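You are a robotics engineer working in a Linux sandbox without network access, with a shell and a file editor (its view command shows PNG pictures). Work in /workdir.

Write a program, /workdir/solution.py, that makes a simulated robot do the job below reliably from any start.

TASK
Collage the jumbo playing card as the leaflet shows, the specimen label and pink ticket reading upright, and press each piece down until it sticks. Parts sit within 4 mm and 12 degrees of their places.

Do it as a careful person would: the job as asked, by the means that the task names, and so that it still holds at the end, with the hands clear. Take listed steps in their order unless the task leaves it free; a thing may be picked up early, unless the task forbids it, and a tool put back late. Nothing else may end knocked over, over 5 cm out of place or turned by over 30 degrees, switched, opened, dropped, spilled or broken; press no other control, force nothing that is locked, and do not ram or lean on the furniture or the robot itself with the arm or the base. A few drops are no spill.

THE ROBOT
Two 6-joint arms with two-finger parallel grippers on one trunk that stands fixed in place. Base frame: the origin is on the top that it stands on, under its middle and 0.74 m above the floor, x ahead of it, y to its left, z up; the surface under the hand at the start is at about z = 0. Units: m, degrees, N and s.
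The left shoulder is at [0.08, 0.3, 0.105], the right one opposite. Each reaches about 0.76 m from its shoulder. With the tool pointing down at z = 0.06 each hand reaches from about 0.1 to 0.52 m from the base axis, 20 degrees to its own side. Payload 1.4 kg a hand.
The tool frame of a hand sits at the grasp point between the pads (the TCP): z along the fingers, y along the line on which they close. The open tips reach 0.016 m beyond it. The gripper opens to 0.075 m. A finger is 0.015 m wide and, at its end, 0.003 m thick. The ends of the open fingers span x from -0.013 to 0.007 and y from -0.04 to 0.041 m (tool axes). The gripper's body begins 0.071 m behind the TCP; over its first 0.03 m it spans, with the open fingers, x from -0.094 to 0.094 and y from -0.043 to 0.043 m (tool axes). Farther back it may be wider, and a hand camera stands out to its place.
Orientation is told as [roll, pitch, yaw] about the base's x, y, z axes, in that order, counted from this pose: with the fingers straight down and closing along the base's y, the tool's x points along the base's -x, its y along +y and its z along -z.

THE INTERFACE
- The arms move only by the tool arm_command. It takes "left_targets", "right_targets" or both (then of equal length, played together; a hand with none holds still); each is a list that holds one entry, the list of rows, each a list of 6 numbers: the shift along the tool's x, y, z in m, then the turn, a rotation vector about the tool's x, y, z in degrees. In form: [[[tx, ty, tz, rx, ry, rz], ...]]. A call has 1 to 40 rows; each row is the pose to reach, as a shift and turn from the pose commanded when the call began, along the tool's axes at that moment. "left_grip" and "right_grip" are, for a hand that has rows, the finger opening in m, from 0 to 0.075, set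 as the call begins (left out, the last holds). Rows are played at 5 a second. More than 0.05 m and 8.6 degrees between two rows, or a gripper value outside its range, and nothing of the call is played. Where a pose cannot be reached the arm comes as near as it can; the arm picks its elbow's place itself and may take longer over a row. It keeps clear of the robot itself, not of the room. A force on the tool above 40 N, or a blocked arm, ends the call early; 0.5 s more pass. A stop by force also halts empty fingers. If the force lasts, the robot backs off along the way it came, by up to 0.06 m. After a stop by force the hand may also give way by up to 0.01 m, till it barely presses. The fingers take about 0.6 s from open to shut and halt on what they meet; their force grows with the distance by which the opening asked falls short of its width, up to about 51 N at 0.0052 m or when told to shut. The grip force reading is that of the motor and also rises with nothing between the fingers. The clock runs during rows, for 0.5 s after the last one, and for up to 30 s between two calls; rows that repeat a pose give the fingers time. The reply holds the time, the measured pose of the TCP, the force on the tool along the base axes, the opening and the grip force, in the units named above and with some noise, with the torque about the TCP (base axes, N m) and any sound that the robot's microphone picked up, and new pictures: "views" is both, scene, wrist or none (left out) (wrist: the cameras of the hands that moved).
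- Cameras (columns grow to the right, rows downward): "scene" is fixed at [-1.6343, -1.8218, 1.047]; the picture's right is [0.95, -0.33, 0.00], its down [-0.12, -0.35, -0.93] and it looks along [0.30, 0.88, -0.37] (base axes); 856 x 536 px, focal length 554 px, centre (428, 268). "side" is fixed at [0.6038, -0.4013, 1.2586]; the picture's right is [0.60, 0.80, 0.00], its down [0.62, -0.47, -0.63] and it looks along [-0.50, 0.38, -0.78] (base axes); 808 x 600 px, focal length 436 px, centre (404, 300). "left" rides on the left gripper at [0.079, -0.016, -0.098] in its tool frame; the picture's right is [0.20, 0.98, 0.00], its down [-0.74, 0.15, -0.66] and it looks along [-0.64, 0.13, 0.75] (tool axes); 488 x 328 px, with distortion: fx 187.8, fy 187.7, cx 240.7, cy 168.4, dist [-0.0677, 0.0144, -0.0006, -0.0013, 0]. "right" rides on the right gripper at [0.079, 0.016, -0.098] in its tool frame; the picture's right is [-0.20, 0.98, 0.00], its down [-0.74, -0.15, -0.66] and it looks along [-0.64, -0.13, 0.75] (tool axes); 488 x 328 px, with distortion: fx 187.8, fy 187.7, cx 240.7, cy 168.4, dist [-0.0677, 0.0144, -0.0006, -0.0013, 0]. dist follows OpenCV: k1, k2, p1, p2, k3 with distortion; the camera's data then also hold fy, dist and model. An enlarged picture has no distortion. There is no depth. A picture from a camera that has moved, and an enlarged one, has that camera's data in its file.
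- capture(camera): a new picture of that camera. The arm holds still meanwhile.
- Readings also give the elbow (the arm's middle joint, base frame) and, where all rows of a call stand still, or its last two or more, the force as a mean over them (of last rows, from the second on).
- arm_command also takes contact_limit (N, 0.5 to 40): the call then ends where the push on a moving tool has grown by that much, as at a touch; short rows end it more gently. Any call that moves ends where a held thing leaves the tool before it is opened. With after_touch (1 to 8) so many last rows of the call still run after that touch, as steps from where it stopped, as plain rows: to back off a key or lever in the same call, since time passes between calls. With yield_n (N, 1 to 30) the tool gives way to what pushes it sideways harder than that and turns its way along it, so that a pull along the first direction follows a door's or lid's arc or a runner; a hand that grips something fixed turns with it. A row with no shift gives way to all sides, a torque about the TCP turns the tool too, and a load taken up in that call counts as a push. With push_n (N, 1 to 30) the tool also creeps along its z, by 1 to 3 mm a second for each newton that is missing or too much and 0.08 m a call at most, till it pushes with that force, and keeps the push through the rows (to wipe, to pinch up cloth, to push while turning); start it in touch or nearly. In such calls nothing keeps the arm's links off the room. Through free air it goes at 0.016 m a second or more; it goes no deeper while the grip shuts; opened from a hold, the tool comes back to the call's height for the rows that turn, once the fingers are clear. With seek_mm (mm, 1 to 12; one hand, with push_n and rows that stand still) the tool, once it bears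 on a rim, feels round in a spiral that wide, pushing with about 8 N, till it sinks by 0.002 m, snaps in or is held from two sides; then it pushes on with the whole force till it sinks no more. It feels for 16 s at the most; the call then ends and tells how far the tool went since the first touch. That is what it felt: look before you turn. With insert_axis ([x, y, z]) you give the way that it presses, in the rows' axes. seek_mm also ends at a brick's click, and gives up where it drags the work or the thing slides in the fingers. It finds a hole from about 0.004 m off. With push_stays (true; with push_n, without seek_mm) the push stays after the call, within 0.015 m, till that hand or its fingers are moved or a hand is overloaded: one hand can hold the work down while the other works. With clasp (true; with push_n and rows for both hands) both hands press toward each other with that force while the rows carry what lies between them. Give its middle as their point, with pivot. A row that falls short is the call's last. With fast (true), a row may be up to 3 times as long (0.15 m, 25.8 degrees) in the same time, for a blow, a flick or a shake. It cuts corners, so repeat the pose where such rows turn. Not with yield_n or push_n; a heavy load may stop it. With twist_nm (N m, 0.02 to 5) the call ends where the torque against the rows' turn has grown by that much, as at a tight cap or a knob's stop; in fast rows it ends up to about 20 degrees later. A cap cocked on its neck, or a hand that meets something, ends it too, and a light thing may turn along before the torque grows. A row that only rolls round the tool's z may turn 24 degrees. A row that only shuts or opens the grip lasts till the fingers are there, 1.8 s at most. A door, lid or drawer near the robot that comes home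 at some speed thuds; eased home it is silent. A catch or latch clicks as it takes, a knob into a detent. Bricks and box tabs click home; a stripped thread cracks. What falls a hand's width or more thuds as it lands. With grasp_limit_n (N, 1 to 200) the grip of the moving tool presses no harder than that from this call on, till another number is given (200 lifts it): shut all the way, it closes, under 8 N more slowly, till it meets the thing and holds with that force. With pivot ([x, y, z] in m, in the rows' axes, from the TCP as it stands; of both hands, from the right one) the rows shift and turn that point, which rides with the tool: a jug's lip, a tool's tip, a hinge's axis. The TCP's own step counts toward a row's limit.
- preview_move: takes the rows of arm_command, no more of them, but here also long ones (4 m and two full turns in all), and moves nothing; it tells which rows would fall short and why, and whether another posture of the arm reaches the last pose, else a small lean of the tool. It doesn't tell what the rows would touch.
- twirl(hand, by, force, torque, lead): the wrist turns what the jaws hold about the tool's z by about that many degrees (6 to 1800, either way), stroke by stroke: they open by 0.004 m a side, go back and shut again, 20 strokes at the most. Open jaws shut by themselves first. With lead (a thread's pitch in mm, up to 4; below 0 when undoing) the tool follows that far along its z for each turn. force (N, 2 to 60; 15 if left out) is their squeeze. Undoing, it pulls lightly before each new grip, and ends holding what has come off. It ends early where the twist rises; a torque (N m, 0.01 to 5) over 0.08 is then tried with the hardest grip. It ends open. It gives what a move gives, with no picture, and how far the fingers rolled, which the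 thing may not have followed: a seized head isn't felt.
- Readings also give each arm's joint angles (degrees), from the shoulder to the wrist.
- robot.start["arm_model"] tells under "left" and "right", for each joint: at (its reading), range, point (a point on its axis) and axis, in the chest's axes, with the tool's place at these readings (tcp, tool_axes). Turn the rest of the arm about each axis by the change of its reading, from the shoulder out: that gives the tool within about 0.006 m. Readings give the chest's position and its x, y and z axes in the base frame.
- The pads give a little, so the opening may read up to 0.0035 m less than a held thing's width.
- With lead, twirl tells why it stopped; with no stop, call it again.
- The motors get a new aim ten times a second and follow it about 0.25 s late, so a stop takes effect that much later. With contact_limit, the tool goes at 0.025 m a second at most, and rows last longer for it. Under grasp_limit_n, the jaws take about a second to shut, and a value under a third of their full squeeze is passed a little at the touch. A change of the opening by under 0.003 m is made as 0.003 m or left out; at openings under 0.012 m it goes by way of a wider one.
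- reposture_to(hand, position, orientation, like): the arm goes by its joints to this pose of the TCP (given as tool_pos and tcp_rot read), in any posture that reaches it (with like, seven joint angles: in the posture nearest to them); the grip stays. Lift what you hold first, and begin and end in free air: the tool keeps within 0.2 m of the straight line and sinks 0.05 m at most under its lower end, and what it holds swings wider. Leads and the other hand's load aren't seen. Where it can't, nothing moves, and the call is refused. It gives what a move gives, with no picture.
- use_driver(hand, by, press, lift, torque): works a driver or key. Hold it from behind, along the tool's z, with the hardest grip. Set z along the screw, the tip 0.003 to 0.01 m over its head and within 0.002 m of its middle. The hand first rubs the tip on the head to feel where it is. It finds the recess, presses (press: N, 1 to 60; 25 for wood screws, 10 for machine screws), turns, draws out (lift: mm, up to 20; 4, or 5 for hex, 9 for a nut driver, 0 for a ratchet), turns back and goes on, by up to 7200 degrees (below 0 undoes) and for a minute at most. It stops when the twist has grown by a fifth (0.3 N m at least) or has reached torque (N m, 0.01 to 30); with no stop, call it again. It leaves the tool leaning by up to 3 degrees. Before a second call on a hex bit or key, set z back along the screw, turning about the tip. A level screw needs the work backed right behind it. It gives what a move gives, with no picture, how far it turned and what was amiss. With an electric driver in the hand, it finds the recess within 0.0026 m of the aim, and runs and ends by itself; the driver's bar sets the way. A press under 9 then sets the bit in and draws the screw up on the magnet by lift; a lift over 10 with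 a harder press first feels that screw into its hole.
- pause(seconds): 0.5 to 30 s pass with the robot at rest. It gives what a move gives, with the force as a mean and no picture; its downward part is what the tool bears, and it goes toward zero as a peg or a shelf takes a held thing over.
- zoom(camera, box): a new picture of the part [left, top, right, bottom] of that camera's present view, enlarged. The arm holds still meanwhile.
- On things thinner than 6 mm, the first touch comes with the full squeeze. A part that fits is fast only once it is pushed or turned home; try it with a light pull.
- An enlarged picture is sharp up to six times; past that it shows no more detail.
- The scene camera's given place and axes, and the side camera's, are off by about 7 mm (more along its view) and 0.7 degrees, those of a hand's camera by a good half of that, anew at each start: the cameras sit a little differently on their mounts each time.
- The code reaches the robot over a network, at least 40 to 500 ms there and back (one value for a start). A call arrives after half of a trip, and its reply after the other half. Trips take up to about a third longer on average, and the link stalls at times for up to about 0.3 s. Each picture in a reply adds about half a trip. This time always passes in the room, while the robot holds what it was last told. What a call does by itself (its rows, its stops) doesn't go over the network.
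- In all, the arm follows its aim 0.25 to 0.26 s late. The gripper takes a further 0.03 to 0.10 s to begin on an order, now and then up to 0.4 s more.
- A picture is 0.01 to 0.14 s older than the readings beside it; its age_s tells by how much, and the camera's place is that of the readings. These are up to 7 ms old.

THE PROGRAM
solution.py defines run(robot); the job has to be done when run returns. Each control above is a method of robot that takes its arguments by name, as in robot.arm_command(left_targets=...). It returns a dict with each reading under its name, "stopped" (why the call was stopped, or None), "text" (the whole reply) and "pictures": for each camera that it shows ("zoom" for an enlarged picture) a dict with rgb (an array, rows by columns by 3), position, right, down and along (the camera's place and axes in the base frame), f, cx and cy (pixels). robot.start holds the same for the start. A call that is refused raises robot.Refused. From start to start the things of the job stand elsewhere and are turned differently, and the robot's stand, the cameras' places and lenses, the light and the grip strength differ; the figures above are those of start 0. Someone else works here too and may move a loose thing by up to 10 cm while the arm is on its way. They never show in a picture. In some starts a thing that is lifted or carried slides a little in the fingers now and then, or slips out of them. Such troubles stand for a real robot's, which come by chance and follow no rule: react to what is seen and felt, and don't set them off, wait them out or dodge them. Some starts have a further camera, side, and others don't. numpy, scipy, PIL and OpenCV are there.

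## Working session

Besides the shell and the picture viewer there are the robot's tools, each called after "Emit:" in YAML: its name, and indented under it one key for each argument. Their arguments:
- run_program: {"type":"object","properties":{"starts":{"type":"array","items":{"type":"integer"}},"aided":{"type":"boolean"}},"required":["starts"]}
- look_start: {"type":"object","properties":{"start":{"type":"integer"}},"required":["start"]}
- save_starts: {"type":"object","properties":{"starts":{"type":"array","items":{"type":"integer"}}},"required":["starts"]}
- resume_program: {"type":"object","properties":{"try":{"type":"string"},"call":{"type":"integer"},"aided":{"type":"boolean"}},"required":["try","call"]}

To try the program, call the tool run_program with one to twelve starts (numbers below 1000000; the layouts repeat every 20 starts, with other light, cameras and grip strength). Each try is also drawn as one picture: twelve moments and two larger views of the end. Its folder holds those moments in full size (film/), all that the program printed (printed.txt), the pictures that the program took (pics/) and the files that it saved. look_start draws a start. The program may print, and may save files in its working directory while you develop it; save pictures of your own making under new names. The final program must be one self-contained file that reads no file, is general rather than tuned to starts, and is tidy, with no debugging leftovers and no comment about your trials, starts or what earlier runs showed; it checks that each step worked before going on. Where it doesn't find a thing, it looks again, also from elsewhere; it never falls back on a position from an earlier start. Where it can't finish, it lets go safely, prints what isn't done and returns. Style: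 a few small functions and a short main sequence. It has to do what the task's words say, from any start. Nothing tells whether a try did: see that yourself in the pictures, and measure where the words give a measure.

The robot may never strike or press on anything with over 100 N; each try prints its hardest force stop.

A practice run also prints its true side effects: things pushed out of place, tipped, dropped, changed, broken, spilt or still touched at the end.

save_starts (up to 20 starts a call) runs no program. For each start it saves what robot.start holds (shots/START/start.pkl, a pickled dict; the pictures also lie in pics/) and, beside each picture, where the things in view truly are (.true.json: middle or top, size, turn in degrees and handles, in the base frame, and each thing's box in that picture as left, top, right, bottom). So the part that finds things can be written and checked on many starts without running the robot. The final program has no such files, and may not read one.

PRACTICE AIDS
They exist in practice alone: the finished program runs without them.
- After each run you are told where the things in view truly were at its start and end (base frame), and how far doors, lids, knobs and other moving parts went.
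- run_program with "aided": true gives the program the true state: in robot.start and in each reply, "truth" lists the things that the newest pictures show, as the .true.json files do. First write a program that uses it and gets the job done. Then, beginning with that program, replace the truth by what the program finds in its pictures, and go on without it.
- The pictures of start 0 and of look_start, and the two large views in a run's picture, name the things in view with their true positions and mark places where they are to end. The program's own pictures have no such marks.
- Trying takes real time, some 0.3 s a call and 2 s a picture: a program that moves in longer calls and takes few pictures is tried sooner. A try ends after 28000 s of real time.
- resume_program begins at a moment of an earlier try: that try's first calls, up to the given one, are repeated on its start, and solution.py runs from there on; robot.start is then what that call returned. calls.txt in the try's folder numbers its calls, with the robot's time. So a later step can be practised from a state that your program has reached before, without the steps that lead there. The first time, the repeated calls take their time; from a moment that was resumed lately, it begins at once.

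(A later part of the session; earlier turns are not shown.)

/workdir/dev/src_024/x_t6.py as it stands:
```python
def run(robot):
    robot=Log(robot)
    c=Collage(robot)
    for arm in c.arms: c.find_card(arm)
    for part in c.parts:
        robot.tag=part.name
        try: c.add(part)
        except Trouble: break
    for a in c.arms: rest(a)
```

```bash
cd /workdir; cat src/e_job.py
```

```text
BOARD = -2 * MM
TRAVEL = 30 * MM
BITE = 3.2 * MM
CLEARANCE = 5 * MM
TOUCHING = 1.5 * MM
PLAY = 9 * MM
PRESS = 10
STRETCHED = 0.435
TRIES = 7
AHEAD = (0.34, 0)
# Where a hand looks from (x ahead, y toward its own side), counted from where the card is thought to lie.
CARD_LOOKOUTS = [(0, 0.05), (-0.07, 0.05), (0.06, 0.05), (0, 0.18), (-0.09, 0.18), (0, -0.04), (-0.09, -0.08)]
PART_LOOKOUTS = [(-0.05, 0.19), (0.06, 0.19), (0.06, 0.07), (-0.05, 0.07), (-0.12, 0.13), (-0.12, 0.27), (-0.03, 0.31),
                 (0.07, 0.29)]
# The ground behind the board in the card's frame, where the leaflet shows pictures of the parts.
LEAFLET = CORNERS * (0.3, 0.15, 0) + (0, 0.31, 0)
WAITING = (0.3, 0.44)


def station(arm, spot, origin=(0, 0)):
    return flat(origin[0] + spot[0], origin[1] + spot[1] * (1 if arm.side == "left" else -1), 0.09)


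def alone(part):
    return [(part, np.eye(4))]


def surround(part, T, margin):
    """Corners of a box round the part."""
    return apply(T, CORNERS * [*part.size / 2 + margin, 0])


def travel(arm, goal, opening=None):
    """Up to the travelling height, across, and down to the goal."""
    here = arm.hand()
    if norm(offset(here, goal)[:2]) > 10 * MM:
        if here[2, 3] < TRAVEL - 5 * MM:
            arm.go(raised(here, TRAVEL - here[2, 3]), pace=8 * MM)
        if goal[2, 3] < TRAVEL - 5 * MM:
            arm.go(raised(goal, TRAVEL - goal[2, 3]), opening)
    arm.go(goal, opening)


def release(arm):
    """Opens the fingers a little and lifts them straight off."""
    arm.taken_at = None
    arm.grip(arm.opening() + PLAY)
    arm.go(raised(arm.hand(), 14 * MM), pace=4 * MM)


def rest(arm):
    goal = station(arm, WAITING)
    if norm(offset(arm.hand(), goal)[:3]) > 0.03:
        travel(arm, goal, WIDE)


class Collage:
    """The job's state. A part's pose is kept in the card's frame, and each arm has its own idea of the card's."""

    def __init__(self, robot):
        self.arms = [Arm(robot, "left"), Arm(robot, "right")]
        self.card, *self.parts = unpack_kit()
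        self.stuck, self.card_lost = [(self.card, np.eye(4))], False

    def use(self, arm):
        for other in self.arms:
            if other is not arm:
                rest(other)
        return arm

    def spot(self, arm, view, members, plane, reach, rim=PRINT_RIM, tries=1):
        """Looks for a group all over a view and makes sure with a close one. Gives its pose or None."""
        part, view = members[0][0], copy.copy(view)
        scale = min(0.8 / MM, 12 / part.radius) if reach > 0.1 else min(1.8 / MM, 24 / part.radius)
        turns = all_turns(part, scale)[:1 if part.alike > 2 and rim > 0 else None]
        for _ in range(tries):
            score, guess = search(view, plane, members, reach, turns, scale, rim)[0]
            if score < (0.38 if tries == 1 else 0.2):
                break
            likeness, T = identify(arm.look(surround(part, guess, 12 * MM)), guess, members, 10 * MM)
            print("  spot", part.name, "%.2f %.2f" % (score, likeness), T[:3, 3] * 1e3, round(yaw_of(T) / DEG, 1), round(tilt_of(T) / DEG, 1))  #DEV
            if likeness > FOUND and abs(T[2, 3]) < 0.035:
                return T
            view.hiders = view.hiders + [apply(guess, part.solid * 0.7)]
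        return None

    def find_card(self, arm, origin):
        self.use(arm)
        for spot in CARD_LOOKOUTS:
            travel(arm, station(arm, spot, origin))
            if arm.mount is arm.given_mount and not arm.find_mount():
                continue
            view = arm.look()
            card = self.spot(arm, view, self.stuck, view.middle(0), 0.17)
            if card is not None:
                arm.level(card)
                print("card", arm.side, arm.card[:3, 3] * 1e3, yaw_of(arm.card) / DEG, "error", turn_of(arm.error) / DEG)  #DEV
                return
        raise Trouble("the playing card is not to be seen")

    def survey(self):
        """Finds the card with both hands. The loose parts then have to be looked for anew."""
        self.card_lost, origin = False, AHEAD
        for arm in self.arms:
            self.find_card(arm, origin)
            origin = arm.card[:2, 3]
            arm.leaflet = apply(arm.card, LEAFLET) if arm.leaflet is None else arm.leaflet
        for part in self.parts[len(self.stuck) - 1:]:
            part.pose = None

    def scan(self, arm, spot):
        """Looks from a lookout for all parts whose places are not known."""
        self.use(arm)
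        travel(arm, station(arm, spot, arm.card[:2, 3]), WIDE)
        view = arm.look()
        view.hiders += [apply(arm.card @ part.pose, part.solid * 1.3) for part in self.parts if part.pose is not None]
        view.hiders += [apply(arm.card, self.card.solid), arm.leaflet]
        for part in self.parts:
            T = self.spot(arm, view, alone(part), view.middle(8 * MM), 0.17) if part.pose is None else None
            if T is not None:
                part.pose = inv(arm.card) @ T
                view.hiders.append(apply(T, part.solid * 1.3))

    def scan_near(self, part, point):
        """Looks closely round a point of the card's frame, on the board and on the collage alike."""
        arm = self.use(min(self.arms, key=lambda arm: arm.stretch(point)))
        plane = flat(*apply(arm.card, point)[:2], 6 * MM)
        travel(arm, flat(0.03, 0, 0.04) @ plane, WIDE)
        view = arm.look(apply(plane, CORNERS * (0.06 + part.radius)))
        view.hiders += self.twins(arm, part)
        for rim in (PRINT_RIM, INSIDE):
            T = self.spot(arm, view, alone(part), plane, 0.06, rim, tries=3)
            if T is not None:
                part.pose = inv(arm.card) @ T
                return

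    def twins(self, arm, part):
        return [apply(arm.card @ other.pose, other.solid) for other in self.parts
                if other.name == part.name and other is not part and other.pose is not None]

    def find(self, part):
        """Looks in one place after another until the part is found: first where it was last."""
        for point in [] if part.last is None else [part.last, np.zeros(3)]:
            if part.pose is None:
                self.scan_near(part, point)
        for spot, arm in itertools.product(PART_LOOKOUTS, self.arms):
            if part.pose is None:
                self.scan(arm, spot)
        if part.pose is None:
            part.last = part.place[:3, 3]
            raise Trouble("it is not to be seen")

    def plan(self, part):
        """Chooses the arm, the hand's pose over the part as if it lay level, and the opening that the part fills.

        Best is an upright hand, a level line between the fingers, room for their tips, and a grip not yet tried."""
        options = []
        for arm, angle, flip, aside in itertools.product(self.arms, part.grips, (0, 180), (0, 3, -3)):
            line = flat(yaw=(angle + flip - 90) * DEG)
            low, high = np.sort(apply(inv(line), part.outline)[:, 1])[[0, -1]]
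            line = line @ flat(aside * MM, (low + high) / 2, -BITE)
            cost = (30 * arm.stretch(part.pose[:3, 3]) + 300 * max(0, arm.stretch(part.place[:3, 3]) - STRETCHED)
                    + 4 * abs(aside)
                    + 2 * abs(yaw_of(arm.card @ part.place @ line)) + abs((part.pose @ line)[2, 1]) / DEG
                    + 5 * max(0, self.overlap(laid_flat(part.pose) @ line, high - low)) / MM
                    + 8 * part.tried.count((arm, angle, flip)))
            options += [(cost + abs(lean), (arm, angle, flip), line @ pose(turn=(0, lean * DEG, 0)), high - low)
                        for lean in range(-18, 19, 6)]
        options.sort(key=lambda option: option[0])
        for needed, (_, grip, hold, width) in itertools.product((7 * DEG, 2.5 * DEG), options):
            arm, taken = grip[0], laid_flat(part.pose) @ hold
            ends = [arm.card @ taken, arm.card @ part.place @ inv(part.pose) @ taken]
            if all(arm.room(raised(end, up)) > needed for end in ends for up in (12 * MM, 0)):
                part.tried.append(grip)
                return arm, hold, width
        raise Trouble("out of reach")

    def follow(self, arm, view, part, guess, reach, enough):
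        """The pose of a part that should be near the guess. Unless it is alike enough there, any turn is tried."""
        view = copy.copy(view)
        view.hiders = view.hiders + self.twins(arm, part)
        likeness, T = track(view, guess, alone(part), reach)
        if likeness < enough:
            other = identify(view, guess, alone(part), reach)
            print("   again %.2f %.2f" % (likeness, other[0]), end="")  #DEV
            likeness, T = other if other[0] > likeness + 0.02 else (likeness, T)
        print("   like %.2f" % likeness, end="")  #DEV
        if likeness < GOOD:
            part.lose(inv(arm.card) @ guess)
            raise Trouble("it is not where it should be")
        return T

    def see_loose(self, arm, part, reach):
        guess = arm.card @ part.pose
        if tilt_of(guess) < 8 * DEG:
            guess = laid_flat(guess)
        view = arm.look(surround(part, guess, reach))
        T = self.follow(arm, view, part, guess, reach, SURE)
        print("   loose", T[:3, 3] * 1e3, "%.1f" % (yaw_of(T) / DEG), "tilt %.1f" % (tilt_of(T) / DEG), "moved", offset(guess, T)[:3] * 1e3)  #DEV
        part.pose = inv(arm.card) @ (laid_flat(T) if tilt_of(T) < 3 * DEG else T)

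    def pick(self, arm, part, hold, width):
        """Takes the part by its edges. Gives its pose in the hand."""
        def grasp():
            goal = laid_flat(part.pose) @ hold
            return arm.card @ raised(goal, np.clip(self.overlap(goal, width) + 0.4 * MM, 0, 2 * MM))

        self.see_loose(arm, part, 25 * MM)
        arm.settle(raised(grasp(), 8 * MM), 2 * MM, opening=width + PLAY)
        for _ in range(4):
            self.see_loose(arm, part, 6 * MM)
            print("   pick gap", offset(arm.hand(), grasp())[:3] * 1e3)  #DEV
            if arm.is_at(grasp(), 1.2 * MM):
                break
            arm.settle(grasp(), 0.9 * MM)
        arm.grip(0)
        print("   grip", arm.opening() * 1e3, width * 1e3, arm.reply[arm.side + "_gripper_force"])  #DEV
        if not width - 4.5 * MM < arm.opening() < width + 2.5 * MM:
            raise Trouble("the grip missed")
        arm.taken_at = arm.q
        held = inv(arm.hand()) @ arm.card @ part.pose
        held[1, 3] = inv(hold)[1, 3]
        return held

    def see_both(self, arm, part, guess):
        """Looks at the collage and at a part on or above its place. Gives the part's pose."""
        around = [surround(part, T, max(12 * MM, 30 * MM - part.size.min() / 2)) for T in (guess, arm.card @ part.place)]
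        view = arm.look(np.vstack(around))
        T = self.follow(arm, view, part, guess, 8 * MM, FOUND)
        view.hiders.append(apply(T, part.solid))
        likeness, card = track(view, arm.card, self.stuck, 15 * MM)
        print("   both %.2f" % likeness, end=" ")  #DEV
        self.card_lost = likeness < GOOD or card[2, 3] > 12 * MM
        if self.card_lost:
            part.sticks |= likeness > GOOD
            raise Trouble("the card is not where it lay" if likeness < GOOD else "the card comes up with it")
        old = arm.card  #DEV
        fix = arm.level(card)
        print("card moved", offset(old, arm.card)[[0, 1, 5]] * [1e3, 1e3, 57.3], "fix", offset(view.hand, fix @ view.hand)[2:5] * [1e3, 57.3, 57.3], end=" ")  #DEV
        return fix @ T

    def overlap(self, hand, opening):
        """How deep the fingertips of a hand posed in the card's frame would be in the board or the collage."""
        tips = apply(hand, np.array([(x * MM, side * (opening / 2 + y * MM), 0)
                                     for x in (-6, 0, 6) for y in (1, 4, 7) for side in (1, -1)]))
        under = [at[2, 3] for part, at in self.stuck for tip in apply(inv(at), tips)
                 if cv2.pointPolygonTest(part.outline[:, :2].astype(np.float32), tip[:2], True) > -2 * MM]
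        return max([BOARD, *under]) - tips[:, 2].min()

    def lay(self, arm, part, held):
        """Carries the held part to its place and lets go of it just above."""
        travel(arm, raised(arm.card @ part.place @ inv(held), 20 * MM))
        for step in range(8):
            T = self.see_both(arm, part, arm.hand() @ held)
            held = inv(arm.hand()) @ T
            lift = max(CLEARANCE, self.overlap(part.place @ inv(held), arm.opening()) + 2.5 * MM)
            goal = raised(arm.card @ part.place @ inv(held), lift)
            print("held", held[:3, 3] * 1e3, turn_of(held) / DEG, "lift %.1f" % (lift * 1e3), "gap", offset(arm.hand(), goal)[:3] * 1e3)  #DEV
            if arm.is_at(goal, 1.1 * MM, lift - TOUCHING):
                break
            if step == 0:
                arm.settle(raised(goal, 4 * MM), 2 * MM)
            else:
                arm.settle(goal, 0.8 * MM, lift - TOUCHING)
        part.lose(inv(arm.card) @ arm.hand())
        release(arm)

    def check(self, arm, part):
        """Makes sure, with the hand above it, that the part lies in its place."""
        arm.grip(WIDE)
        T = self.see_both(arm, part, arm.card @ part.place)
        part.pose = inv(arm.card) @ T
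        gap = offset(part.place, part.pose)  #DEV
        print("\n   CHECK", part.name, gap[:3] * 1e3, gap[3:] / DEG)  #DEV
        if not part.in_place(1 if part.sticks else 0.7):
            raise Trouble("it lies askew")

    def press(self, arm, part):
        """Presses the part's middle with the shut fingers, with their lower edge if they lean."""
        top = arm.hand()
        edge = np.array([np.clip(-top[2, 0] / (5 * DEG), -1, 1) * 6 * MM, 0, 0])
        top[:3, 3] += [*(arm.card @ part.pose)[:2, 3], part.place[2, 3]] - apply(top, edge)
        arm.grip(0, 30)
        if arm.opening() > 4 * MM:
            raise Trouble("the fingers do not shut")
        arm.go(raised(top, 10 * MM), pace=6 * MM)
        arm.settle(raised(top, 2.5 * MM), 1.2 * MM, 2 * MM)
        part.sticks = True
        for depth in (26 * MM, 34 * MM, 42 * MM):
            force = arm.bear_down(depth)
            print("   press %2.0f" % (depth * 1e3), np.array(arm.reply[arm.side + "_wrist_force"]), offset(top, arm.hand())[:3] * 1e3)  #DEV
            if force > PRESS:
                break
        gap = offset(top, arm.hand())
        arm.go(raised(arm.hand(), 3 * MM), pace=2 * MM)
        arm.go(raised(arm.hand(), 14 * MM), pace=4 * MM)
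        if force < PRESS or norm(gap[:3]) > 7 * MM:
            raise Trouble("the press did not bear on it")

    def stick(self, part):
        if self.card_lost or self.arms[-1].card is None:
            self.survey()
        self.find(part)
        arm, hold, width = self.plan(part)
        print(part.name, arm.side, turn_of(hold) / DEG, "call", arm.robot.n)  #DEV
        travel(self.use(arm), raised(arm.card @ laid_flat(part.pose) @ hold, 22 * MM), WIDE)
        if not part.in_place(2 if part.sticks else 0.7):
            self.lay(arm, part, self.pick(arm, part, hold, width))
        if arm.stretch(part.place[:3, 3]) > STRETCHED:
            arm = self.use(min(self.arms, key=lambda arm: arm.stretch(part.place[:3, 3])))
            travel(arm, raised(flat(*(arm.card @ part.place)[:3, 3]), 18 * MM), WIDE)
        self.check(arm, part)
        self.press(arm, part)
        self.check(arm, part)
        self.stuck.append((part, part.pose))

    def let_go(self, part):
        """Frees the hands. A part that is still held goes back to where it was taken."""
        for arm in self.arms:
            if arm.taken_at is not None and arm.opening() < 6 * MM:
                part.lose(inv(arm.card) @ arm.hand())
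                arm.taken_at = None
            if arm.adrift:
                arm.regain()
            if arm.taken_at is not None:
                back = arm.forward(arm.taken_at, arm.error)[0]
                part.lose(inv(arm.card) @ back)
                travel(arm, raised(back, 9 * MM))
                arm.settle(raised(back, 2.5 * MM), 1 * MM, 2 * MM)
            if arm.opening() < WIDE - 5 * MM:
                release(arm)

    def add(self, part):
        """Sticks one part into its place, starting afresh when a step fails. Tells whether it got there."""
        for _ in range(TRIES):
            try:
                self.let_go(part)
                self.stick(part)
                return True
            except Trouble as trouble:
                print(f"{part.name}: {trouble}")
                print("TROUBLE", part.name, trouble, "call", self.arms[0].robot.n)  #DEV
        with contextlib.suppress(Trouble):
            self.let_go(part)
        return False

    def withdraw(self):
        for arm in self.arms * 2:
            with contextlib.suppress(Trouble):
                if arm.adrift:
                    arm.regain()
                rest(arm)


def run(robot):
    robot = Log(robot)  #DEV
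    collage = Collage(robot)
    hook(collage)  #DEV
    for part in collage.parts:
        robot.tag = part.name  #DEV
        if not collage.add(part):
            break
    collage.withdraw()
    left = [part.name for part in collage.parts[len(collage.stuck) - 1:]]
    print("Not done: " + ", ".join(left) if left else "All pieces are in their places and pressed down.")
```

```bash
cd /workdir; cat src/b_arm.py
```

```text
DOWN = pose(turn=(0, np.pi, 0))
# The hand frame lies between the ends of the fingers: z up, y along the closing line.
HAND = pose((-1 * MM, 0, 16 * MM)) @ DOWN
JOINTS = [0, 1, 3, 4, 5, 6]
WIDE = 0.075
LEAST_ELBOW = 36 * DEG


class Arm:
    """An arm and its camera. Poses are those of the hand frame, with heights counted from the card's face."""

    def __init__(self, robot, side):
        self.robot, self.side = robot, side
        model, chest = robot.start["arm_model"][side], np.array(robot.start["chest position"])
        self.rest = np.array(model["at"])[JOINTS] * DEG
        self.low, self.high = np.array(model["range"])[JOINTS].T * DEG
        self.low[2] = max(self.low[2], LEAST_ELBOW)
        self.points = np.array(model["point"])[JOINTS] + chest
        self.axes = np.array(model["axis"])[JOINTS]
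        self.axes /= norm(self.axes, axis=1, keepdims=True)
        self.home = pose(model["tcp"] + chest, turn_of(np.array(model["tool_axes"]).T)) @ HAND
        self.friction = np.array([[0.5, 1.05, 0.7, 0.6, 0.6, 0.6], [0.5, 1.3, 0.9, 0.65, 0.6, 0.6]]) * DEG
        self.error = flat(z=-0.01)
        self.note(robot.start)
        self.aim = self.read()
        self.lens = robot.start["pictures"][side]
        self.given_mount = self.mount = inv(self.aim) @ camera_pose(self.lens)
        self.card, self.leaflet, self.taken_at, self.adrift = None, None, None, False

    def call(self, control, **arguments):
        try:
            return getattr(self.robot, control)(**arguments)
        except self.robot.Refused as refusal:
            raise Trouble(refusal)

    def forward(self, q, error=np.eye(4)):
        """The hand's pose and Jacobian at these joint angles, as read or with an error ahead of the last joint."""
        T, axes, points = np.eye(4), [], []
        for axis, point, angle, before in zip(self.axes, self.points, q - self.rest, [np.eye(4)] * 5 + [error]):
            T = T @ before
            axes.append(T[:3, :3] @ axis)
            points.append(apply(T, point))
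            T = T @ turned(np.eye(4), axis * angle, point)
        T = T @ self.home
        return T, np.vstack([np.cross(axes, T[:3, 3] - points).T, np.transpose(axes)])

    def solve(self, goal, error=np.eye(4), q=None):
        """Joint angles for a pose, and how far they keep from their limits."""
        q = self.rest if q is None else q
        for _ in range(30):
            T, J = self.forward(q, error)
            step = np.linalg.solve(J.T @ J + 1e-5 * np.eye(6), J.T @ offset(T, goal))
            q = q + step * min(1, 0.5 / (abs(step).max() + 1e-9))
            if abs(step).max() < 1e-4:
                return q, min(*(q - self.low), *(self.high - q))
        return q, -np.pi

    def stretch(self, point):
        """How far a point of the card's frame is from the shoulder."""
        return norm((apply(self.card, point) - self.points[0])[:2])

    def room(self, goal):
        return self.solve(goal, self.error)[1]

    def reach(self, goal):
        """Joint angles for the goal, with the fingers leaning outward where the wrist needs it."""
        across = np.cross(goal[:3, 3] - self.points[0], (0, 0, 1))
        for lean in np.arange(0, 40, 2) * DEG:
            q, room = self.solve(turned(goal, across / norm(across) * lean, goal[:3, 3]), self.error)
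            if room > 2 * DEG:
                return q
        raise Trouble("out of reach")

    def read(self):
        turn = Rotation.from_euler("xyz", self.reply[self.side + "_tcp_rot"], degrees=True).as_rotvec()
        return pose(self.reply[self.side + "_tool_pos"], turn) @ DOWN @ HAND

    def note(self, reply):
        self.reply = reply
        self.q = self.solve(self.read(), q=np.array(reply[self.side + "_joint angles"])[JOINTS] * DEG)[0]

    def hand(self):
        return self.forward(self.q, self.error)[0]

    def opening(self):
        return self.reply[self.side + "_width"]

    def play(self, poses, opening=None, **options):
        rows = [np.r_[D[:3, 3], turn_of(D) / DEG] for D in HAND @ inv(self.aim) @ np.array(poses) @ inv(HAND)]
        lead_in = min(int(max(norm(rows[0][:3]) / 0.03, norm(rows[0][3:]) / 7)), 4)
        rows = [*np.linspace(0, rows[0], lead_in + 2)[1:-1], *rows]
        options[self.side + "_targets"] = [np.array(rows).tolist()]
        if opening is not None:
            options[self.side + "_grip"] = min(opening, WIDE)
        self.note(self.call("arm_command", **options))
        self.aim = poses[-1]
        if self.reply["stopped"] or "out of reach" in self.reply["text"]:
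            print("CUT", self.reply["stopped"], self.reply["text"][:200])  #DEV
            self.adrift = True
            raise Trouble(self.reply["stopped"] or "out of reach")

    def regain(self):
        """After a call was cut short, the aim is not known: rises into free air and takes a new one."""
        for _ in range(6):
            if self.hand()[2, 3] < 60 * MM:
                self.aim = self.read()
                with contextlib.suppress(Trouble):
                    self.play([raised(self.aim, height * MM) for height in range(5, 35, 5)])
        self.aim = self.forward(self.reach(raised(self.hand(), 20 * MM)))[0]
        tool = self.aim @ inv(HAND) @ inv(DOWN)
        angles = Rotation.from_rotvec(turn_of(tool)).as_euler("xyz", degrees=True)
        self.note(self.call("reposture_to", hand=self.side, position=list(tool[:3, 3]), orientation=list(angles),
                            like=self.reply[self.side + "_joint angles"]))
        self.adrift = False

    def grip(self, opening, force=10):
        self.play([self.aim] * 6, opening, grasp_limit_n=force)

    def path(self, goal, pace):
        """Joint angles on the way to the goal, and how far ahead of them each joint's friction needs the aim."""
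        end = self.reach(goal)
        way = np.sign(end - self.q) * (abs(end - self.q) > 0.08 * DEG)
        count = max(2, norm(offset(self.hand(), goal)[:3]) / pace + 1, abs(end - self.q).max() / (4 * DEG) + 1)
        load = np.array([1, norm((goal[:3, 3] - self.points[0])[:2]) / 0.35, 1, 1, 1, 1])
        return np.linspace(self.q, end, min(int(count), 34) + 1)[1:], way * load * np.where(way > 0, *self.friction), way

    def go(self, goal, opening=None, pace=20 * MM):
        """Moves through free air and learns the joints' friction from how far they fall short."""
        path, ahead, way = self.path(goal, pace)
        aims = [*path + ahead, path[-1] + ahead, path[-1] + (self.friction[0] - self.friction[1]) / 2]
        self.play([self.forward(q)[0] for q in aims], opening)
        if norm(offset(self.hand(), goal)[:3]) > 22 * MM:
            self.adrift = True
            raise Trouble("the arm is held back")
        short = np.clip((path[-1] - self.q) * way, -0.4 * DEG, 0.4 * DEG)
        self.friction = np.clip(self.friction + 0.3 * short * [way > 0, way < 0], 0, 2 * DEG)

    def bear_down(self, depth):
        """Aims that far below the hand and holds still. Gives the force with which it is held up."""
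        path, ahead, _ = self.path(raised(self.hand(), -depth), 4 * MM)
        self.play([self.forward(q + ahead)[0] for q in [*path] + [path[-1]] * 8])
        return self.reply[self.side + "_wrist_force"][2]

    def is_at(self, goal, slack, clearance=None):
        """Whether the hand is at the goal. With a clearance it may be lower, and must stay once that is used up."""
        gap = offset(self.hand(), goal)
        if clearance and gap[2] > 0:
            if gap[2] > clearance:
                return True
            gap[2] = 0
        return norm(gap[:2]) < slack and abs(gap[2]) < 1.2 * slack and norm(gap[3:]) < 2.5 * DEG

    def settle(self, goal, slack, clearance=None, opening=None):
        """Nears the goal in small steps. If something keeps the hand from it, that is not taken for friction."""
        friction = self.friction
        for _ in range(8):
            self.go(goal, opening, pace=6 * MM)
            if self.is_at(goal, slack, clearance):
                return
        self.friction = friction

    def look(self, points=None):
        """A view that holds these points, or else all that the camera sees."""
        size = np.array(self.lens["rgb"].shape[1::-1])
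        middle, half = size / 2, size / 2
        if points is not None:
            rays = apply(inv(self.hand() @ self.mount), points)
            rays = np.clip(rays[:, :2] / rays[:, 2:], -1.5, 1.5)
            spread = np.sum(rays ** 2, axis=1, keepdims=True)
            rays *= 1 + self.lens["dist"][0] * spread + self.lens["dist"][1] * spread ** 2
            pixels = rays * self.lens["f"] + (self.lens["cx"], self.lens["cy"])
            half = half * np.clip((np.ptp(pixels, axis=0) / size).max(), 1 / 6, 1)
            middle = np.clip((pixels.min(0) + pixels.max(0)) / 2, half, size - half)
        picture = self.call("zoom", camera=self.side, box=[*middle - half, *middle + half])["pictures"]["zoom"]
        self.q = self.solve(camera_pose(picture) @ inv(self.given_mount), q=self.q)[0]
        hand = self.hand()
        return View(picture, hand, self.mount, [apply(hand, solid) for solid in finger_solids(self.opening())])

    def find_mount(self):
        """Fits the camera's true place on the hand to the outline of the open fingers."""
        solids = finger_solids(self.opening())
        view = self.look(apply(self.hand(), np.vstack(solids[::2]) * 1.15))
        mount, share = fit_outline(view, solids, self.given_mount)
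        print("mount", self.side, offset(self.given_mount, mount)[:3] * 1e3, round(share, 2))  #DEV
        if share > 0.7:
            self.mount = mount
        return share > 0.7

    def level(self, card):
        """Corrects the hand's pose so that the card as seen lies level at height 0. Gives that correction."""
        fix = turned(np.eye(4), np.cross(card[:3, 2], (0, 0, 1)), self.hand()[:3, 3])
        fix = raised(fix, -(fix @ card)[2, 3])
        wrist = self.forward(np.r_[self.q[:5], self.rest[5]])[0] @ inv(self.home)
        self.error = inv(wrist) @ fix @ wrist @ self.error
        self.card = fix @ card
        return fix
```

```bash
cd /workdir; cat src/d_vis.py; cat src/x_log.py src/x_t6.py src/x_t8.py; cut -c1-150 src/z_atlas.py | head -20; tail -30 src/z_atlas.py | cut -c1-150
```

```text
GOOD, FOUND, SURE = 0.7, 0.8, 0.92
INSIDE = -0.6 * MM
STRIPE = 1.7 * MM
STIFF, LIMP = 0.15 * DEG, 4 * DEG
# Sections through a finger in mm: height, near and far edge, inner face, outer face at the near and far edge.
FINGER = [(0, -6.2, 6, 0.1, 2.85, 2.3), (26.7, -6.3, 29, 0.8, 7.55, 4), (70, -6.4, 63.3, 3.5, 25.8, 26.2)]


def finger_solids(opening):
    """The two fingers as convex point sets in the hand frame."""
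    solids = []
    for side in (1, -1):
        rings = [[(x * MM, side * (opening / 2 + y * MM), height * MM)
                  for x, y in ((near, inner), (far, inner), (near, outer_near), (far, outer_far))]
                 for height, near, far, inner, outer_near, outer_far in FINGER]
        solids += [np.array(lower + upper) for lower, upper in zip(rings, rings[1:])]
    return solids


def camera_pose(picture):
    return pose(picture["position"], turn_of(np.c_[picture["right"], picture["down"], picture["along"]]))


class View:
    """A picture without distortion, with its camera's pose and the solids that hide parts of it."""

    def __init__(self, picture, hand, mount, hiders):
        self.rgb, self.hand, self.camera, self.hiders = picture["rgb"].astype(np.float32), hand, hand @ mount, hiders
        f = picture["f"]
        self.lens = np.array([[f, 0, picture["cx"] - 0.5], [0, f, picture["cy"] - 0.5], [0, 0, 1]])

    def project(self, points):
        rays = apply(inv(self.camera), points) @ self.lens.T
        return rays[..., :2] / rays[..., 2:]

    def holds(self, pixel, margin):
        return np.all(pixel > margin) and np.all(pixel < np.array(self.rgb.shape[1::-1]) - margin)

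    def middle(self, height):
        """A level pose at that height in the middle of what a hand sees that points down."""
        return flat(self.camera[0, 3] + 0.07, self.camera[1, 3], height)

    def sharpness(self, T):
        """Pixels to the metre at T."""
        return self.lens[0, 0] / norm(T[:3, 3] - self.camera[:3, 3])


def outline_of(view, solids):
    """Points on the solids' joint outline in the view, and its outward normals in the picture."""
    hulls = [solid[cv2.convexHull(view.project(solid).astype(np.float32), returnPoints=False)[:, 0]] for solid in solids]
    rings, points, normals = [view.project(hull).astype(np.float32) for hull in hulls], [], []
    for hull, ring in zip(hulls, rings):
        for start, end, (dx, dy) in zip(np.roll(hull, 1, axis=0), hull, ring - np.roll(ring, 1, axis=0)):
            normal = np.array([dy, -dx]) / np.hypot(dx, dy)
            for point in np.linspace(start, end, int(np.hypot(dx, dy) / 4) + 3)[1:-1]:
                beside = view.project(point) + 2 * normal
                if view.holds(beside, 15) and all(cv2.pointPolygonTest(other, beside, False) < 0 for other in rings):
                    points.append(point)
                    normals.append(normal)
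    return np.array(points), np.array(normals)


def fit_outline(view, solids, camera):
    """Moves the camera till the dark solids' outline lies on edges. Gives its pose and the share that does."""
    light, change = np.log(view.rgb.max(axis=2) + 20), np.zeros(6)
    view.camera = camera
    for reach in (45, 30, 15, 6, 3):
        points, normals = outline_of(view, solids)
        steps = np.arange(-reach, reach, 0.25)
        probes = (view.project(points)[:, None] + steps[:, None] * normals[:, None]).astype(np.float32)
        profiles = cv2.remap(cv2.GaussianBlur(light, (0, 0), 1 + reach / 30), probes, None, cv2.INTER_CUBIC,
                             borderMode=cv2.BORDER_REPLICATE)
        edges = probes[np.arange(len(points)), np.argmax(profiles[:, 8:] - profiles[:, :-8], axis=1) + 4]

        def misfit(x):
            view.camera = camera @ pose(x[:3] * MM, x[3:] * DEG)
            gaps = np.sum((view.project(points) - edges) * normals, axis=1)
            return np.r_[np.arctan(gaps / (reach / 4)) * 0.5, x[:3] / 4, x[3:] / 0.4]

        change = least_squares(misfit, change).x
    return camera @ pose(change[:3] * MM, change[3:] * DEG), np.mean(abs(misfit(change)[:-6]) < 0.5)


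class Plan:
    """A view redrawn square on the plane of pose T, out to `half` on either side, with `scale` pixels a metre."""

    def __init__(self, view, T, half, scale):
        self.view, self.T, self.scale = view, T, scale
        self.eye = apply(inv(T), view.camera[:3, 3])
        self.middle = np.ceil(np.ones(2) * half * scale)
        self.size = tuple((2 * self.middle + 1).astype(int))
        to_plane = np.array([[1, 0, -self.middle[0]], [0, -1, self.middle[1]], [0, 0, scale]])
        warp = view.lens @ (inv(view.camera) @ T)[:3, [0, 1, 3]] @ to_plane
        flags = cv2.INTER_LINEAR | cv2.WARP_INVERSE_MAP
        self.seen = cv2.warpPerspective(shrunk(view.rgb, view.sharpness(T) / scale), warp, self.size, flags=flags,
                                        borderMode=cv2.BORDER_REPLICATE)
        self.clear = cv2.warpPerspective(np.ones(view.rgb.shape[:2], np.uint8), warp, self.size, flags=flags)
        for solid in view.hiders:
            self.hide(self.clear, apply(inv(T), solid))

    def pixels(self, points):
        rays = points - self.eye
        on_plane = self.eye[:2] + rays[:, :2] * (self.eye[2] / np.maximum(-rays[:, 2:], 5 * MM))
        return (on_plane * (1, -1) * self.scale + self.middle).astype(np.float32)

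    def hide(self, mask, solid):
        hull = np.round(cv2.convexHull(self.pixels(solid))).astype(np.int32)
        cv2.fillConvexPoly(mask, hull, 0)
        cv2.polylines(mask, [hull], True, 0, max(1, round(1.6 * MM * self.scale)))

    def draw(self, members, rim):
        """How the (part, pose in T) pairs should look: colours, where they show, and their heights."""
        colours, heights = np.zeros_like(self.seen), np.zeros(self.clear.shape)
        shown = np.zeros_like(self.clear)
        for part, at in sorted(members, key=lambda member: member[1][2, 3]):
            corners = np.array([(0, 0, 0), (0.01, 0, 0), (0, 0.01, 0)])
            in_print = corners[:, :2] * (1, -1) * part.scale + (np.array(part.art.shape[1::-1]) - 1) / 2
            warp = cv2.getAffineTransform(in_print.astype(np.float32), self.pixels(apply(at, corners)))
            art = cv2.warpAffine(shrunk(part.art, part.scale / self.scale), warp, self.size,
                                 borderMode=cv2.BORDER_REPLICATE)
            edge = [np.round(self.pixels(apply(at, part.outline)) * 16).astype(np.int32)]
            face = cv2.fillPoly(np.zeros_like(shown), edge, 1, shift=4)
            cv2.polylines(face, edge, True, int(rim > 0), max(1, round(2 * abs(rim) * self.scale)), shift=4)
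            self.hide(shown, apply(at, part.solid))
            face = face > 0
            colours[face], heights[face], shown[face] = art[face], at[2, 3], 1
        return colours, shown, heights


def shrunk(image, factor):
    """The image smoothed for being sampled that many times more coarsely."""
    return cv2.GaussianBlur(image, (0, 0), 0.45 * np.sqrt(factor ** 2 - 1)) if factor > 1.2 else image


def pattern(image, mask):
    """The image's fine pattern within the mask, free of shading and colour cast."""
    weight = np.dstack([mask] * 3).astype(np.float32)
    fine, coarse = (cv2.GaussianBlur(np.sqrt(image + 8) * weight, (0, 0), sigma)
                    / (cv2.GaussianBlur(weight, (0, 0), sigma) + 1e-4) for sigma in (1.0, 3.5))
    detail = (fine - coarse) / (coarse + 1e-3)
    return detail * weight / np.sqrt(np.sum(detail ** 2 * weight) / (weight.sum() + 1) + 1e-9)


def tints(image, mask):
    """Brightness and, weighing more, hue. What lies outside the mask takes the commonest colour."""
    layers = np.log(image + 10) @ np.float32([(0.33, 5, 1.5), (0.33, -5, 1.5), (0.33, 0, -3)])
    return (layers - np.median(layers[mask > 0], axis=0)) * mask[..., None] if mask.any() else layers * 0


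def extent(members):
    return abs(np.vstack([apply(at, part.outline) for part, at in members])[:, :2]).max(0) + 4 * MM


def scales(view, T, members):
    """The coarsest and the finest scale at which a group is compared with the view."""
    finest = min(members[0][0].scale, view.sharpness(T))
    return min(finest, max(1 / MM, 24 / extent(members).max())), finest


def fit_step(view, T, members, scale, rim):
    """How alike the group at T and the view are, and the normal equations for a better T."""
    plan = Plan(view, T, extent(members) + max(rim, 0), scale)
    colours, shown, heights = plan.draw(members, rim)
    mask = shown & plan.clear
    rows, columns = np.nonzero(cv2.erode(mask, np.ones((3, 3))))
    if len(rows) < max(20, 0.1 * shown.sum()):
        return 0, np.zeros((6, 6)), np.zeros(6)
    seen, model = pattern(plan.seen, mask), pattern(colours, mask)
    down, right = (slope[rows, columns] for slope in np.gradient((seen + model) * scale / 2, axis=(0, 1)))
    seen, model = seen[rows, columns], model[rows, columns]
    rays = np.c_[columns - plan.middle[0], plan.middle[1] - rows, 0 * rows] / scale - plan.eye
    points = plan.eye + rays * (1 - heights[rows, columns, None] / plan.eye[2])
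    slopes = np.stack([right, -down, (right * rays[:, :1] - down * rays[:, 1:2]) / plan.eye[2]], axis=-1)
    J = np.concatenate([slopes, np.cross(points[:, None], slopes)], axis=-1).reshape(-1, 6)
    likeness = np.sum(seen * model) / (norm(seen) * norm(model) + 1e-9)
    weights = np.repeat(0.01 / max(1 - likeness, 0.03) / (1 + np.mean((model - seen) ** 2, axis=1)), 3)
    return likeness, J.T * weights @ J, J.T * weights @ (model - seen).ravel()


def refine(view, T, members, tilt, rough=False):
    """Fits the pose of a rigid group of parts to the view, coarse to fine. Gives (likeness, pose).

    A rough fit goes by the group's outline on the board, and reaches farther."""
    guess, (coarse, fine) = T, scales(view, T, members)
    stiffness = np.diag([(5 * MM) ** -2] * 3 + [tilt ** -2] * 2 + [(5 * DEG) ** -2]) / (10 if rough else 1)
    for scale in np.geomspace(*((coarse / 4, coarse) if rough else (coarse, fine)), 3):
        for _ in range(8):
            likeness, matrix, pull = fit_step(view, T, members, scale, 4 / scale if rough else INSIDE)
            step = np.linalg.solve(matrix + stiffness, pull - stiffness @ offset(np.eye(4), inv(guess) @ T))
            T = T @ pose(step[:3], step[3:])
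            if norm(step[:3]) + norm(step[3:]) * norm(extent(members)) < 0.25 / scale:
                break
    return likeness, T


def search(view, T, members, reach, turns, scale, rim, feature=tints):
    """Slides and turns a group over its plane. Gives the best (likeness, pose) for each turn, best first."""
    wide = Plan(view, T, norm(extent(members)) + reach + 2 / scale, scale)
    seen, found = feature(wide.seen, wide.clear), []
    for turn in turns:
        group = [(part, flat(yaw=turn) @ at) for part, at in members]
        near = Plan(view, T, extent(group), scale)
        colours, shown, _ = near.draw(group, rim)
        model, weight = feature(colours, shown), shown.astype(np.float32)
        model = (model - model[shown > 0].mean(0)) * weight[..., None]
        left, top = (wide.middle - near.middle - np.ceil(reach * scale)).astype(int)
        window = seen[top:len(seen) - top, left:seen.shape[1] - left]
        *sums, squares = (cv2.matchTemplate(layer, weight, cv2.TM_CCORR)
                          for layer in (*cv2.split(window), np.sum(window ** 2, axis=2)))
        power = squares - np.sum(np.square(sums), axis=0) / weight.sum() + np.sum(model ** 2)
        _, best, _, corner = cv2.minMaxLoc(2 * cv2.matchTemplate(window, model, cv2.TM_CCORR) / power)
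        found.append((best, T @ flat(*(corner - np.ceil(reach * scale)) * (1, -1) / scale, 0, turn)))
    return sorted(found, key=lambda item: -item[0])


def all_turns(part, scale):
    """Turns that lie two or three pixels apart at the part's rim."""
    return np.linspace(0, 2 * np.pi, 4 * int(part.radius * scale * 0.6 + 1), endpoint=False)


def best_of(*fits):
    return max(fits, key=lambda fit: fit[0])


def best_fit(view, found, members, tilt):
    """Refines the first few distinct finds. Gives the best (likeness, pose)."""
    starts = []
    for _, T in found:
        if all(norm(offset(T, other) / np.repeat([0.9 * MM, 10 * DEG], 3)) > 1 for other in starts):
            starts.append(T)
    return best_of(*(refine(view, T, members, tilt) for T in starts[:4]))


def identify(view, guess, members, reach):
    """Finds a group near the guess, however it is turned: by its outline on the board, or by its print alone."""
    part = members[0][0]
    coarse, fine = (min(pixels / min(part.radius, 24 * MM), view.sharpness(guess)) for pixels in (12, 24))
    outlined = search(view, guess, members, reach, all_turns(part, coarse), coarse, PRINT_RIM)[0][1]
    aslant = refine(view, outlined, members, LIMP, rough=True)[1]
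    best = (0, guess)
    for middle, within in ((outlined, 2.5 * MM), (aslant, 2.5 * MM), (guess, reach)):
        if best[0] < SURE:
            found = search(view, middle, members, within, all_turns(part, fine), fine, INSIDE)
            best = best_of(best, best_fit(view, found, members, LIMP))
    return best


def track(view, guess, members, reach):
    """Finds a group close to where it is expected, whatever lies round it. Gives (likeness, pose).

    It keeps its tilt unless another fits clearly better. A striped print is also tried one stripe farther."""
    scale, turns = scales(view, guess, members)[0], np.array([0, -4, 4]) * DEG
    found = [search(view, guess, members, reach, turns, scale, rim, feature)[0]
             for rim, feature in ((INSIDE, tints), (INSIDE, pattern), (PRINT_RIM, tints))]
    hops = STRIPE * np.r_[np.eye(2), -np.eye(2)] if members[0][0].radius < 25 * MM else []
    best = best_fit(view, [(0, guess)] + found, members, STIFF)
    while True:
        rival = best_of(refine(view, best[1], members, LIMP),
                        *(refine(view, best[1] @ flat(*hop), members, STIFF) for hop in hops))
        if rival[0] < best[0] + 0.004:
            return best
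        best = rival
import pickle
np.set_printoptions(precision=1,suppress=True,linewidth=200)
class Log:
    def __init__(s,robot):
        s.robot=robot; s.start=robot.start; s.Refused=robot.Refused; s.n=0; s.f=open('log.pkl','wb'); s.tag=''
        s.put('start',{},robot.start)
    def put(s,name,kw,r):
        r=dict(r); r['pictures']={c:{k:v for k,v in p.items() if k!='rgb'} for c,p in r.get('pictures',{}).items()}
        pickle.dump((s.n,s.tag,name,kw,r),s.f); s.f.flush(); s.n+=1
    def __getattr__(s,name):
        def call(**kw):
            r=getattr(s.robot,name)(**kw); s.put(name,kw,r); return r
        return call
import builtins
_dbg=[]
def print(*a,**k):
    if not _dbg: _dbg.append(open('dbg.txt','w'))
    builtins.print(*a,file=_dbg[0],flush=True,**k)
def hook(c): pass
DROPS={'sky panel':(0.55,30),'pink ticket':(0.9,30),'specimen label':(0.5,30),'leaf':(0.8,30),'cornflower':(0.08,25),'wing':(1.0,35),'white flower':(0.75,30),'yellow centre':(0.9,30)}
def hook(c):
    old=c.lay
    def lay(arm,part,held):
        if part.name in DROPS:
            f,h=DROPS.pop(part.name); a=arm.hand(); b=arm.card@part.place@inv(held); d=offset(a,b)
            g=turned(pose(d[:3]*f)@a,d[3:]*f,a[:3,3]+d[:3]*f); g[2,3]=h*MM
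            travel(arm,g); arm.grip(arm.opening()+4*MM); arm.grip(0); arm.adrift=True
            print('DROPPED at',(inv(arm.card)@arm.hand())[:3,3]*1e3,'call',arm.robot.n); raise Trouble('slip')
        old(arm,part,held)
    c.lay=lay


# The prints of the kit as WebP pictures, in the order of KIT.
PRINTS = """
UklGRiQFAABXRUJQVlA4IBgFAADwPQCdASoLAYABPt1mr06opiSiLFHaGRAbiWkvDvf+ibsx3EzpsVpedJVbk1dvSANTZcTHwjDbI+BLxV2ThnSfAkI8OAqD
CJV91U2HrDkAuX/GA8NZfo7D3qIt7u1KqxGvyCdPoXNCov6/hDDhG6DzQ4E5+01l2sONJRZT6T83XAebv5K1hH7SUfkPFZBQtF7DvJuYL3TF3CWZV12a2bRL
tFpv2fbh+a3jDFacuHRXWtm0K6LiWgQ8whubtIp3C6UNYNrdMUAdO61s2iXaMkLcEFOiCsUjvQtCPUOITQmWnda2bNbCOjmKAOnda2bQhaL5reKAOnda2bQb
5nV+FawFR76IKwDsRSIxFgKj30QVgHYikRiLAVHvogrAOxFHKXxROWzaFR74rW/Pcr/F3bFO61raqKfL/Ih07rWzaDfMozn9ASC8AY3GsKW72evFCGLUM72d
/mNzzFZwEEfYlJWNZOg+wj9NZJC+CguFRxwjOIcgza7nqzhN9yMmLICuNhDc3Za4PZTS686cUpYjJ/h4ZBlQGDtI2S7cKRIkQjg6jb+h0hclV3AEvdGYvHqv
WvKFe5m1BN7Rr4SiQxgnd5IuaE2nd9Bq9RCsZRs9oBWz867NbNoUtkjkPoT8OdpaPXg9e/a5f7UhvYfAl4q7Jwyyz4hQ4HjDjQAA/OII+6WxLeoxHzEv63ds
ctmRDU8g1dqFWPnHMUWsZKdPLCwBzdAHN0Ac3IT3zE2ShjPzldQAjc7XKPBHaX95LA/1LOu4k/E4bjVHQj0JXTfLDgScq95/beWJmkqtytHSKUIS+AQOZucS
EDL+grd6eKGDXwOKYLsZJNLjY/UT4TqhdxwbKS9rsNTEX+qZHbc2LuBTj1VS/CQ086N09tKTwfyvaU61KL6yGR5yJPtdS8mV7Bo3H9vRu4ZukCYwFsHAhv/j
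8LjSdzzTtYwNDCMJU+WSDRvBufZWFO4oHJm00INMGtdhL4JXtiY7BimAAhzHpgAHjIRF31DkN7mUYD7/nZmY8veWXqF4hVBVF1grd+JEuhRMCplZNedqwdSC
YolRIo+LC4t/MXMAKVo5tcvMaKQKoNDABAehvs/NGc88uKTDwFmJBCACibjuABPczK5nlGnWigBuRGPRFaA0BNP8+2Nl1hl+LoAZ1WA4YB2MwBajTaGkY5cE
z6G+53pFEIW167AKPEriRlmKQAHJz2MpH+0odLokpwJACQJrY7HpokBUNpXwGgOIYcO49twap2xKWPREEYGJX0DBf4QX5GkjMDO+H10g2Oh/xfmEjmhymbwD
V3YhgYgGcRJOIw8UPR0neEY4GzqAs9tkSKFPt6OFGdZt7mJhcUYBPA/o9rHKrw67J0makAl/6Ss4EhzMUB8xkREbGTmHk44f9zw903EPwiFuwcPs6b33WXb6
RdIAWUbhwqIe5dGOlXgEO7aT9pGFHdq853k9Mc9QBATez+9rviCg+pyCfJZIlR6Ad1JL0iba8k6V5Pf8DTzXjk8nQP5zV6Q7NuWmTXrPib2KkZwIlSjhneaY
8umURBljgYnBhQXJXU2aIC0wYbInd+iRkdzacElpSuAGoSiJLtDqrxSxvASkMgzTRj9bB1ZlrXPDgIBVHi/waIzWPh6p8FD5thCMK76Dbp4gCqIruUI29+dl
42tJHQrtl7GFXusVsJQh4R6mSYfA/hO6S/dxoj0Vz8QdSXlHSX9fJA4lA63v/SX1ZWcGSIY0ORXCMK6a+ugAAA==

uI6oCW7Kb3bd6jOqmyB79BvxQeTBRfdgEboTmxNOQoj3ndDQbVaLmCbqKR06dchbNWZR73DjKqWDr8EsTqsNma0HsXEUd09k7lrfT7Mu6fwAtTLrRjx5MZ27
03TW9gRPZ+Zlf7mT2vzGui+gLoU4p88aHGpJ1fyaKDCJ5f3Ef4TqYHurrFWr6LqhCWi4DZkp1ljT4NZiGa31hFXPou1QARJsTzZOi61BNzfkAAAA

UklGRgIGAABXRUJQVlA4IPYFAABQIgCdASpsAGwAPmUqj0WkIqEba220QAZEsoBldHSo0FXfR2+HPFPp/hOsodFoVxVY8rdeLGB41Ir5bLbeq49c5Ya4jPUc
2+YJzmL8ygeRXrNhhEobsMJb/7NBWNt1lBIw9c41YFkeOwv8CyPCkguEYeq5eNePYhBbRjcUfaGdQ96aY27IW0S1e/2taLwUEvZDlUDbTixdilWanxoM0EcH
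ZvJizR2DEQnAJIuBVT4/ZpltpcdJ59nf+TWQ8k0TGuvb0q13qBeR7TcXN2fPwwjkyE8Bl6wzXAHyauCguyYDpeHKW+4e+zWel5dM7eIe6Ic5dqbEn4TGBQ6a
XdV1UDSZqX7XRIoTFyT5HmpaiheyJ0K4W0TRNL/yYlwAAP7l+j/Fe+q+mx/kboiLrL5PrjmHb+JF0xyUvpY8P3Ehn11NgC8zT0Slj12i37wUdiDRZZlZtBH7
nSfCMCTPq5o2JMwe5GDjQ6/zqvlpVlnjzQQbP1VSUkpLhSrxxLEitk7uZiFRSLXyOGJukyVU+vOBJ3J3akqwzA3TsHpzdm/y055HfVJXFi9mFHguC7GjpS7m
xqSLkRWDdKN+HoxjHm43NwV7KMbZbdkn0XDf9jL0qwVtk9UkwgevLJINtez2NZaMdrZawlyAD199v+0cuSkZHXBDURfH27XizlMOjCOnXQCs8GcEsLxiGZfr
Xj6N6mWfJRo1CkCygIile3nhfUOcGs1ZRzwHim/sHCY6OTcOgJf0bY0517z/ggCa2bDtEIhDUm9PPQMTGdeHFz+ES1guz3FYmdz4+pbEqtJbBGcKRhOgDRUf
ShzGLvYTpKMvALhX+9YuF4xotsn8xyZcZgTIoqgdjgVTrj+8tyTQp2S6o5P0t1WoJB3XA7+6bwhHPDnCEnbSGT774AbUUJFaSqPReKD9Gyyx/FqCyAZ8pwlY
KdyT42QfJLP4w8I5Kifn1BVjM4pNeLMGVcaA2sSb01rYjhQb2mLBMEmVL3R2qVAAdmWhJsITq24pUOYk4wcfSf3LikGu5FvnkbPnvNrcCfbRHraz4Lq+4OKd
EQWIZzBJbS1zMLTpYsYc9CUKC0IaEvVqn2SEgb5ILEoMlg+6uKzQk/yIQMoI2ZEc7I3L/85gmk6rR79P2E9LWMR0oXgUKLLw3yv8kqbABNFdnu9NosJWT02O
vEJmLEdU2Zrvy9L/wUScM8sh41yw5VY2ZwVpy92tUpEWhi+fymMHMAmfE7OvkBQmr9JQPkSY4K7mO4UjbBEoVwjP+bbuJOwPzeDzKfyTk9ofEO1QVz+VOR/r
CmSbu4NYJnJdV6M+svZ9cUwzz7RW5w9CU2zZa9o3g+2LxlY1J/gpCQmhbU2d547kLpkoWZ+WwiNYdLe7vJcHbiU+OgignZhpP2fM2L7676R8+Ro/Nk2G58CE
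a1HXEUj0s0DRp92s4W+KWZI53pyZjuIsDrbXavmMRGcrtozXtRI7pMwqx0W9antmlha48KPpyAabdOFwpOXUEUiBMsMUEWbeqd4/nZK5T1dH9pA8KiINiCBH
L/5I8yVP0IgiV5w31MK2oRmo1xbZs1LEdOQoKO6mzvyD3kvFd1pVJ3onxD7zcBEAOqwBgpu9BDhbfCUVa8VYsBPK7mjPRzkHC7/FziQeZHVHU8auLrp3ar5i
TvhqFO/tR4r3XhkD7NMOKF/XkL6wcFUIa+XfZuE6xGQiuLBNHiWQq/We36IylKQi06Qknf0XtY8Vs014wvgHuUzGMAREsF6hUyEghhxMy/T+Sd39VaCiv7JR
QYnnoXBRvt3/pyrktXnocJDI/OSXI5R5yZ10Cmwjgpt5wxkA367aJJykoXhd8hgJGCCB52IlS+q0SrktRo1Rkb1k7Y296KnJ0tAui2xOugwLGEmhGj7H4ybZ
oK4HrmP2jceNx3wSaSeLhrYifh23uFloBuJwBMDsdArJNO8/Aq7p6YJb9hb6GJAOO2ZDeXDsXL3H9E7LyZ3N7OFxaVI+lY9hE2NO3z/qdA3Dw2h6sLaffHm9
x/AhzliZaLGKvRtEAAAAAA==

UklGRi4CAABXRUJQVlA4ICICAADwDQCdASpEAEQAPm0wkUYkIyGhMLTqAIANiUAaH3MPnb5Ntv6Rdurzw6m7eik5jTNX6zR6MRrKLJ+UHhdDu16Y9MQxNL3A
tXx9MSc7Fi315A5lyfFGcbooNKRPmqrxsZ/acS7mEjDiWHA3Tn56HHt4JzT9/SoZh4AA/uQBf68mztH+6YTFr5e4tA3Ls2c/zxbRQUhkgQelQkbXhE+acWSh
PmjYFKC51WA6WXiP5z8tvcie8w92AOl68Yk+fEK4Z95An+/+r45Fr2YEOTQl45DIeB3X+u/JNy7HH7vKegwDmyFsQlLJW9TwEwKC7DafIdxTetSkm3kd+GBd
OU3jEiSHz67D9i68TiemSwqnE1loeZe/GgbWDrYE4vOBPTVo56DM4iNQHh6yLd83aKk8ByaXku2j8Yc7u2vRqrK1BKZ+RbhR89TjB4YV/5tLuAFTDAXYcX7U
7wdBM4c8EI7yTUeDL5dVJYsVdmQnGOpee5f9HUlR3S2dmH/ODrsG0ftITfBpayGNQ2i9hU30rMemn1pGdcTnWrnHHbVHT/slA+YuEbu8eUILAJZKWyFFfXcK
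2vk5epzCwLR/Zwggs+lMfrIDstNkEQkZ7T3o2vmr3s9nAqJjGwOUPekmJHBg9wNfD2KhM/duA2rd7h0Tu2NlWtS6v8BjIEq5pWbN4aJ4ZbTSHsRlVbWAxvoX
HfMD6XCQgFuwsB061uFW4csBjCQAAAAAAAA=
"""
```

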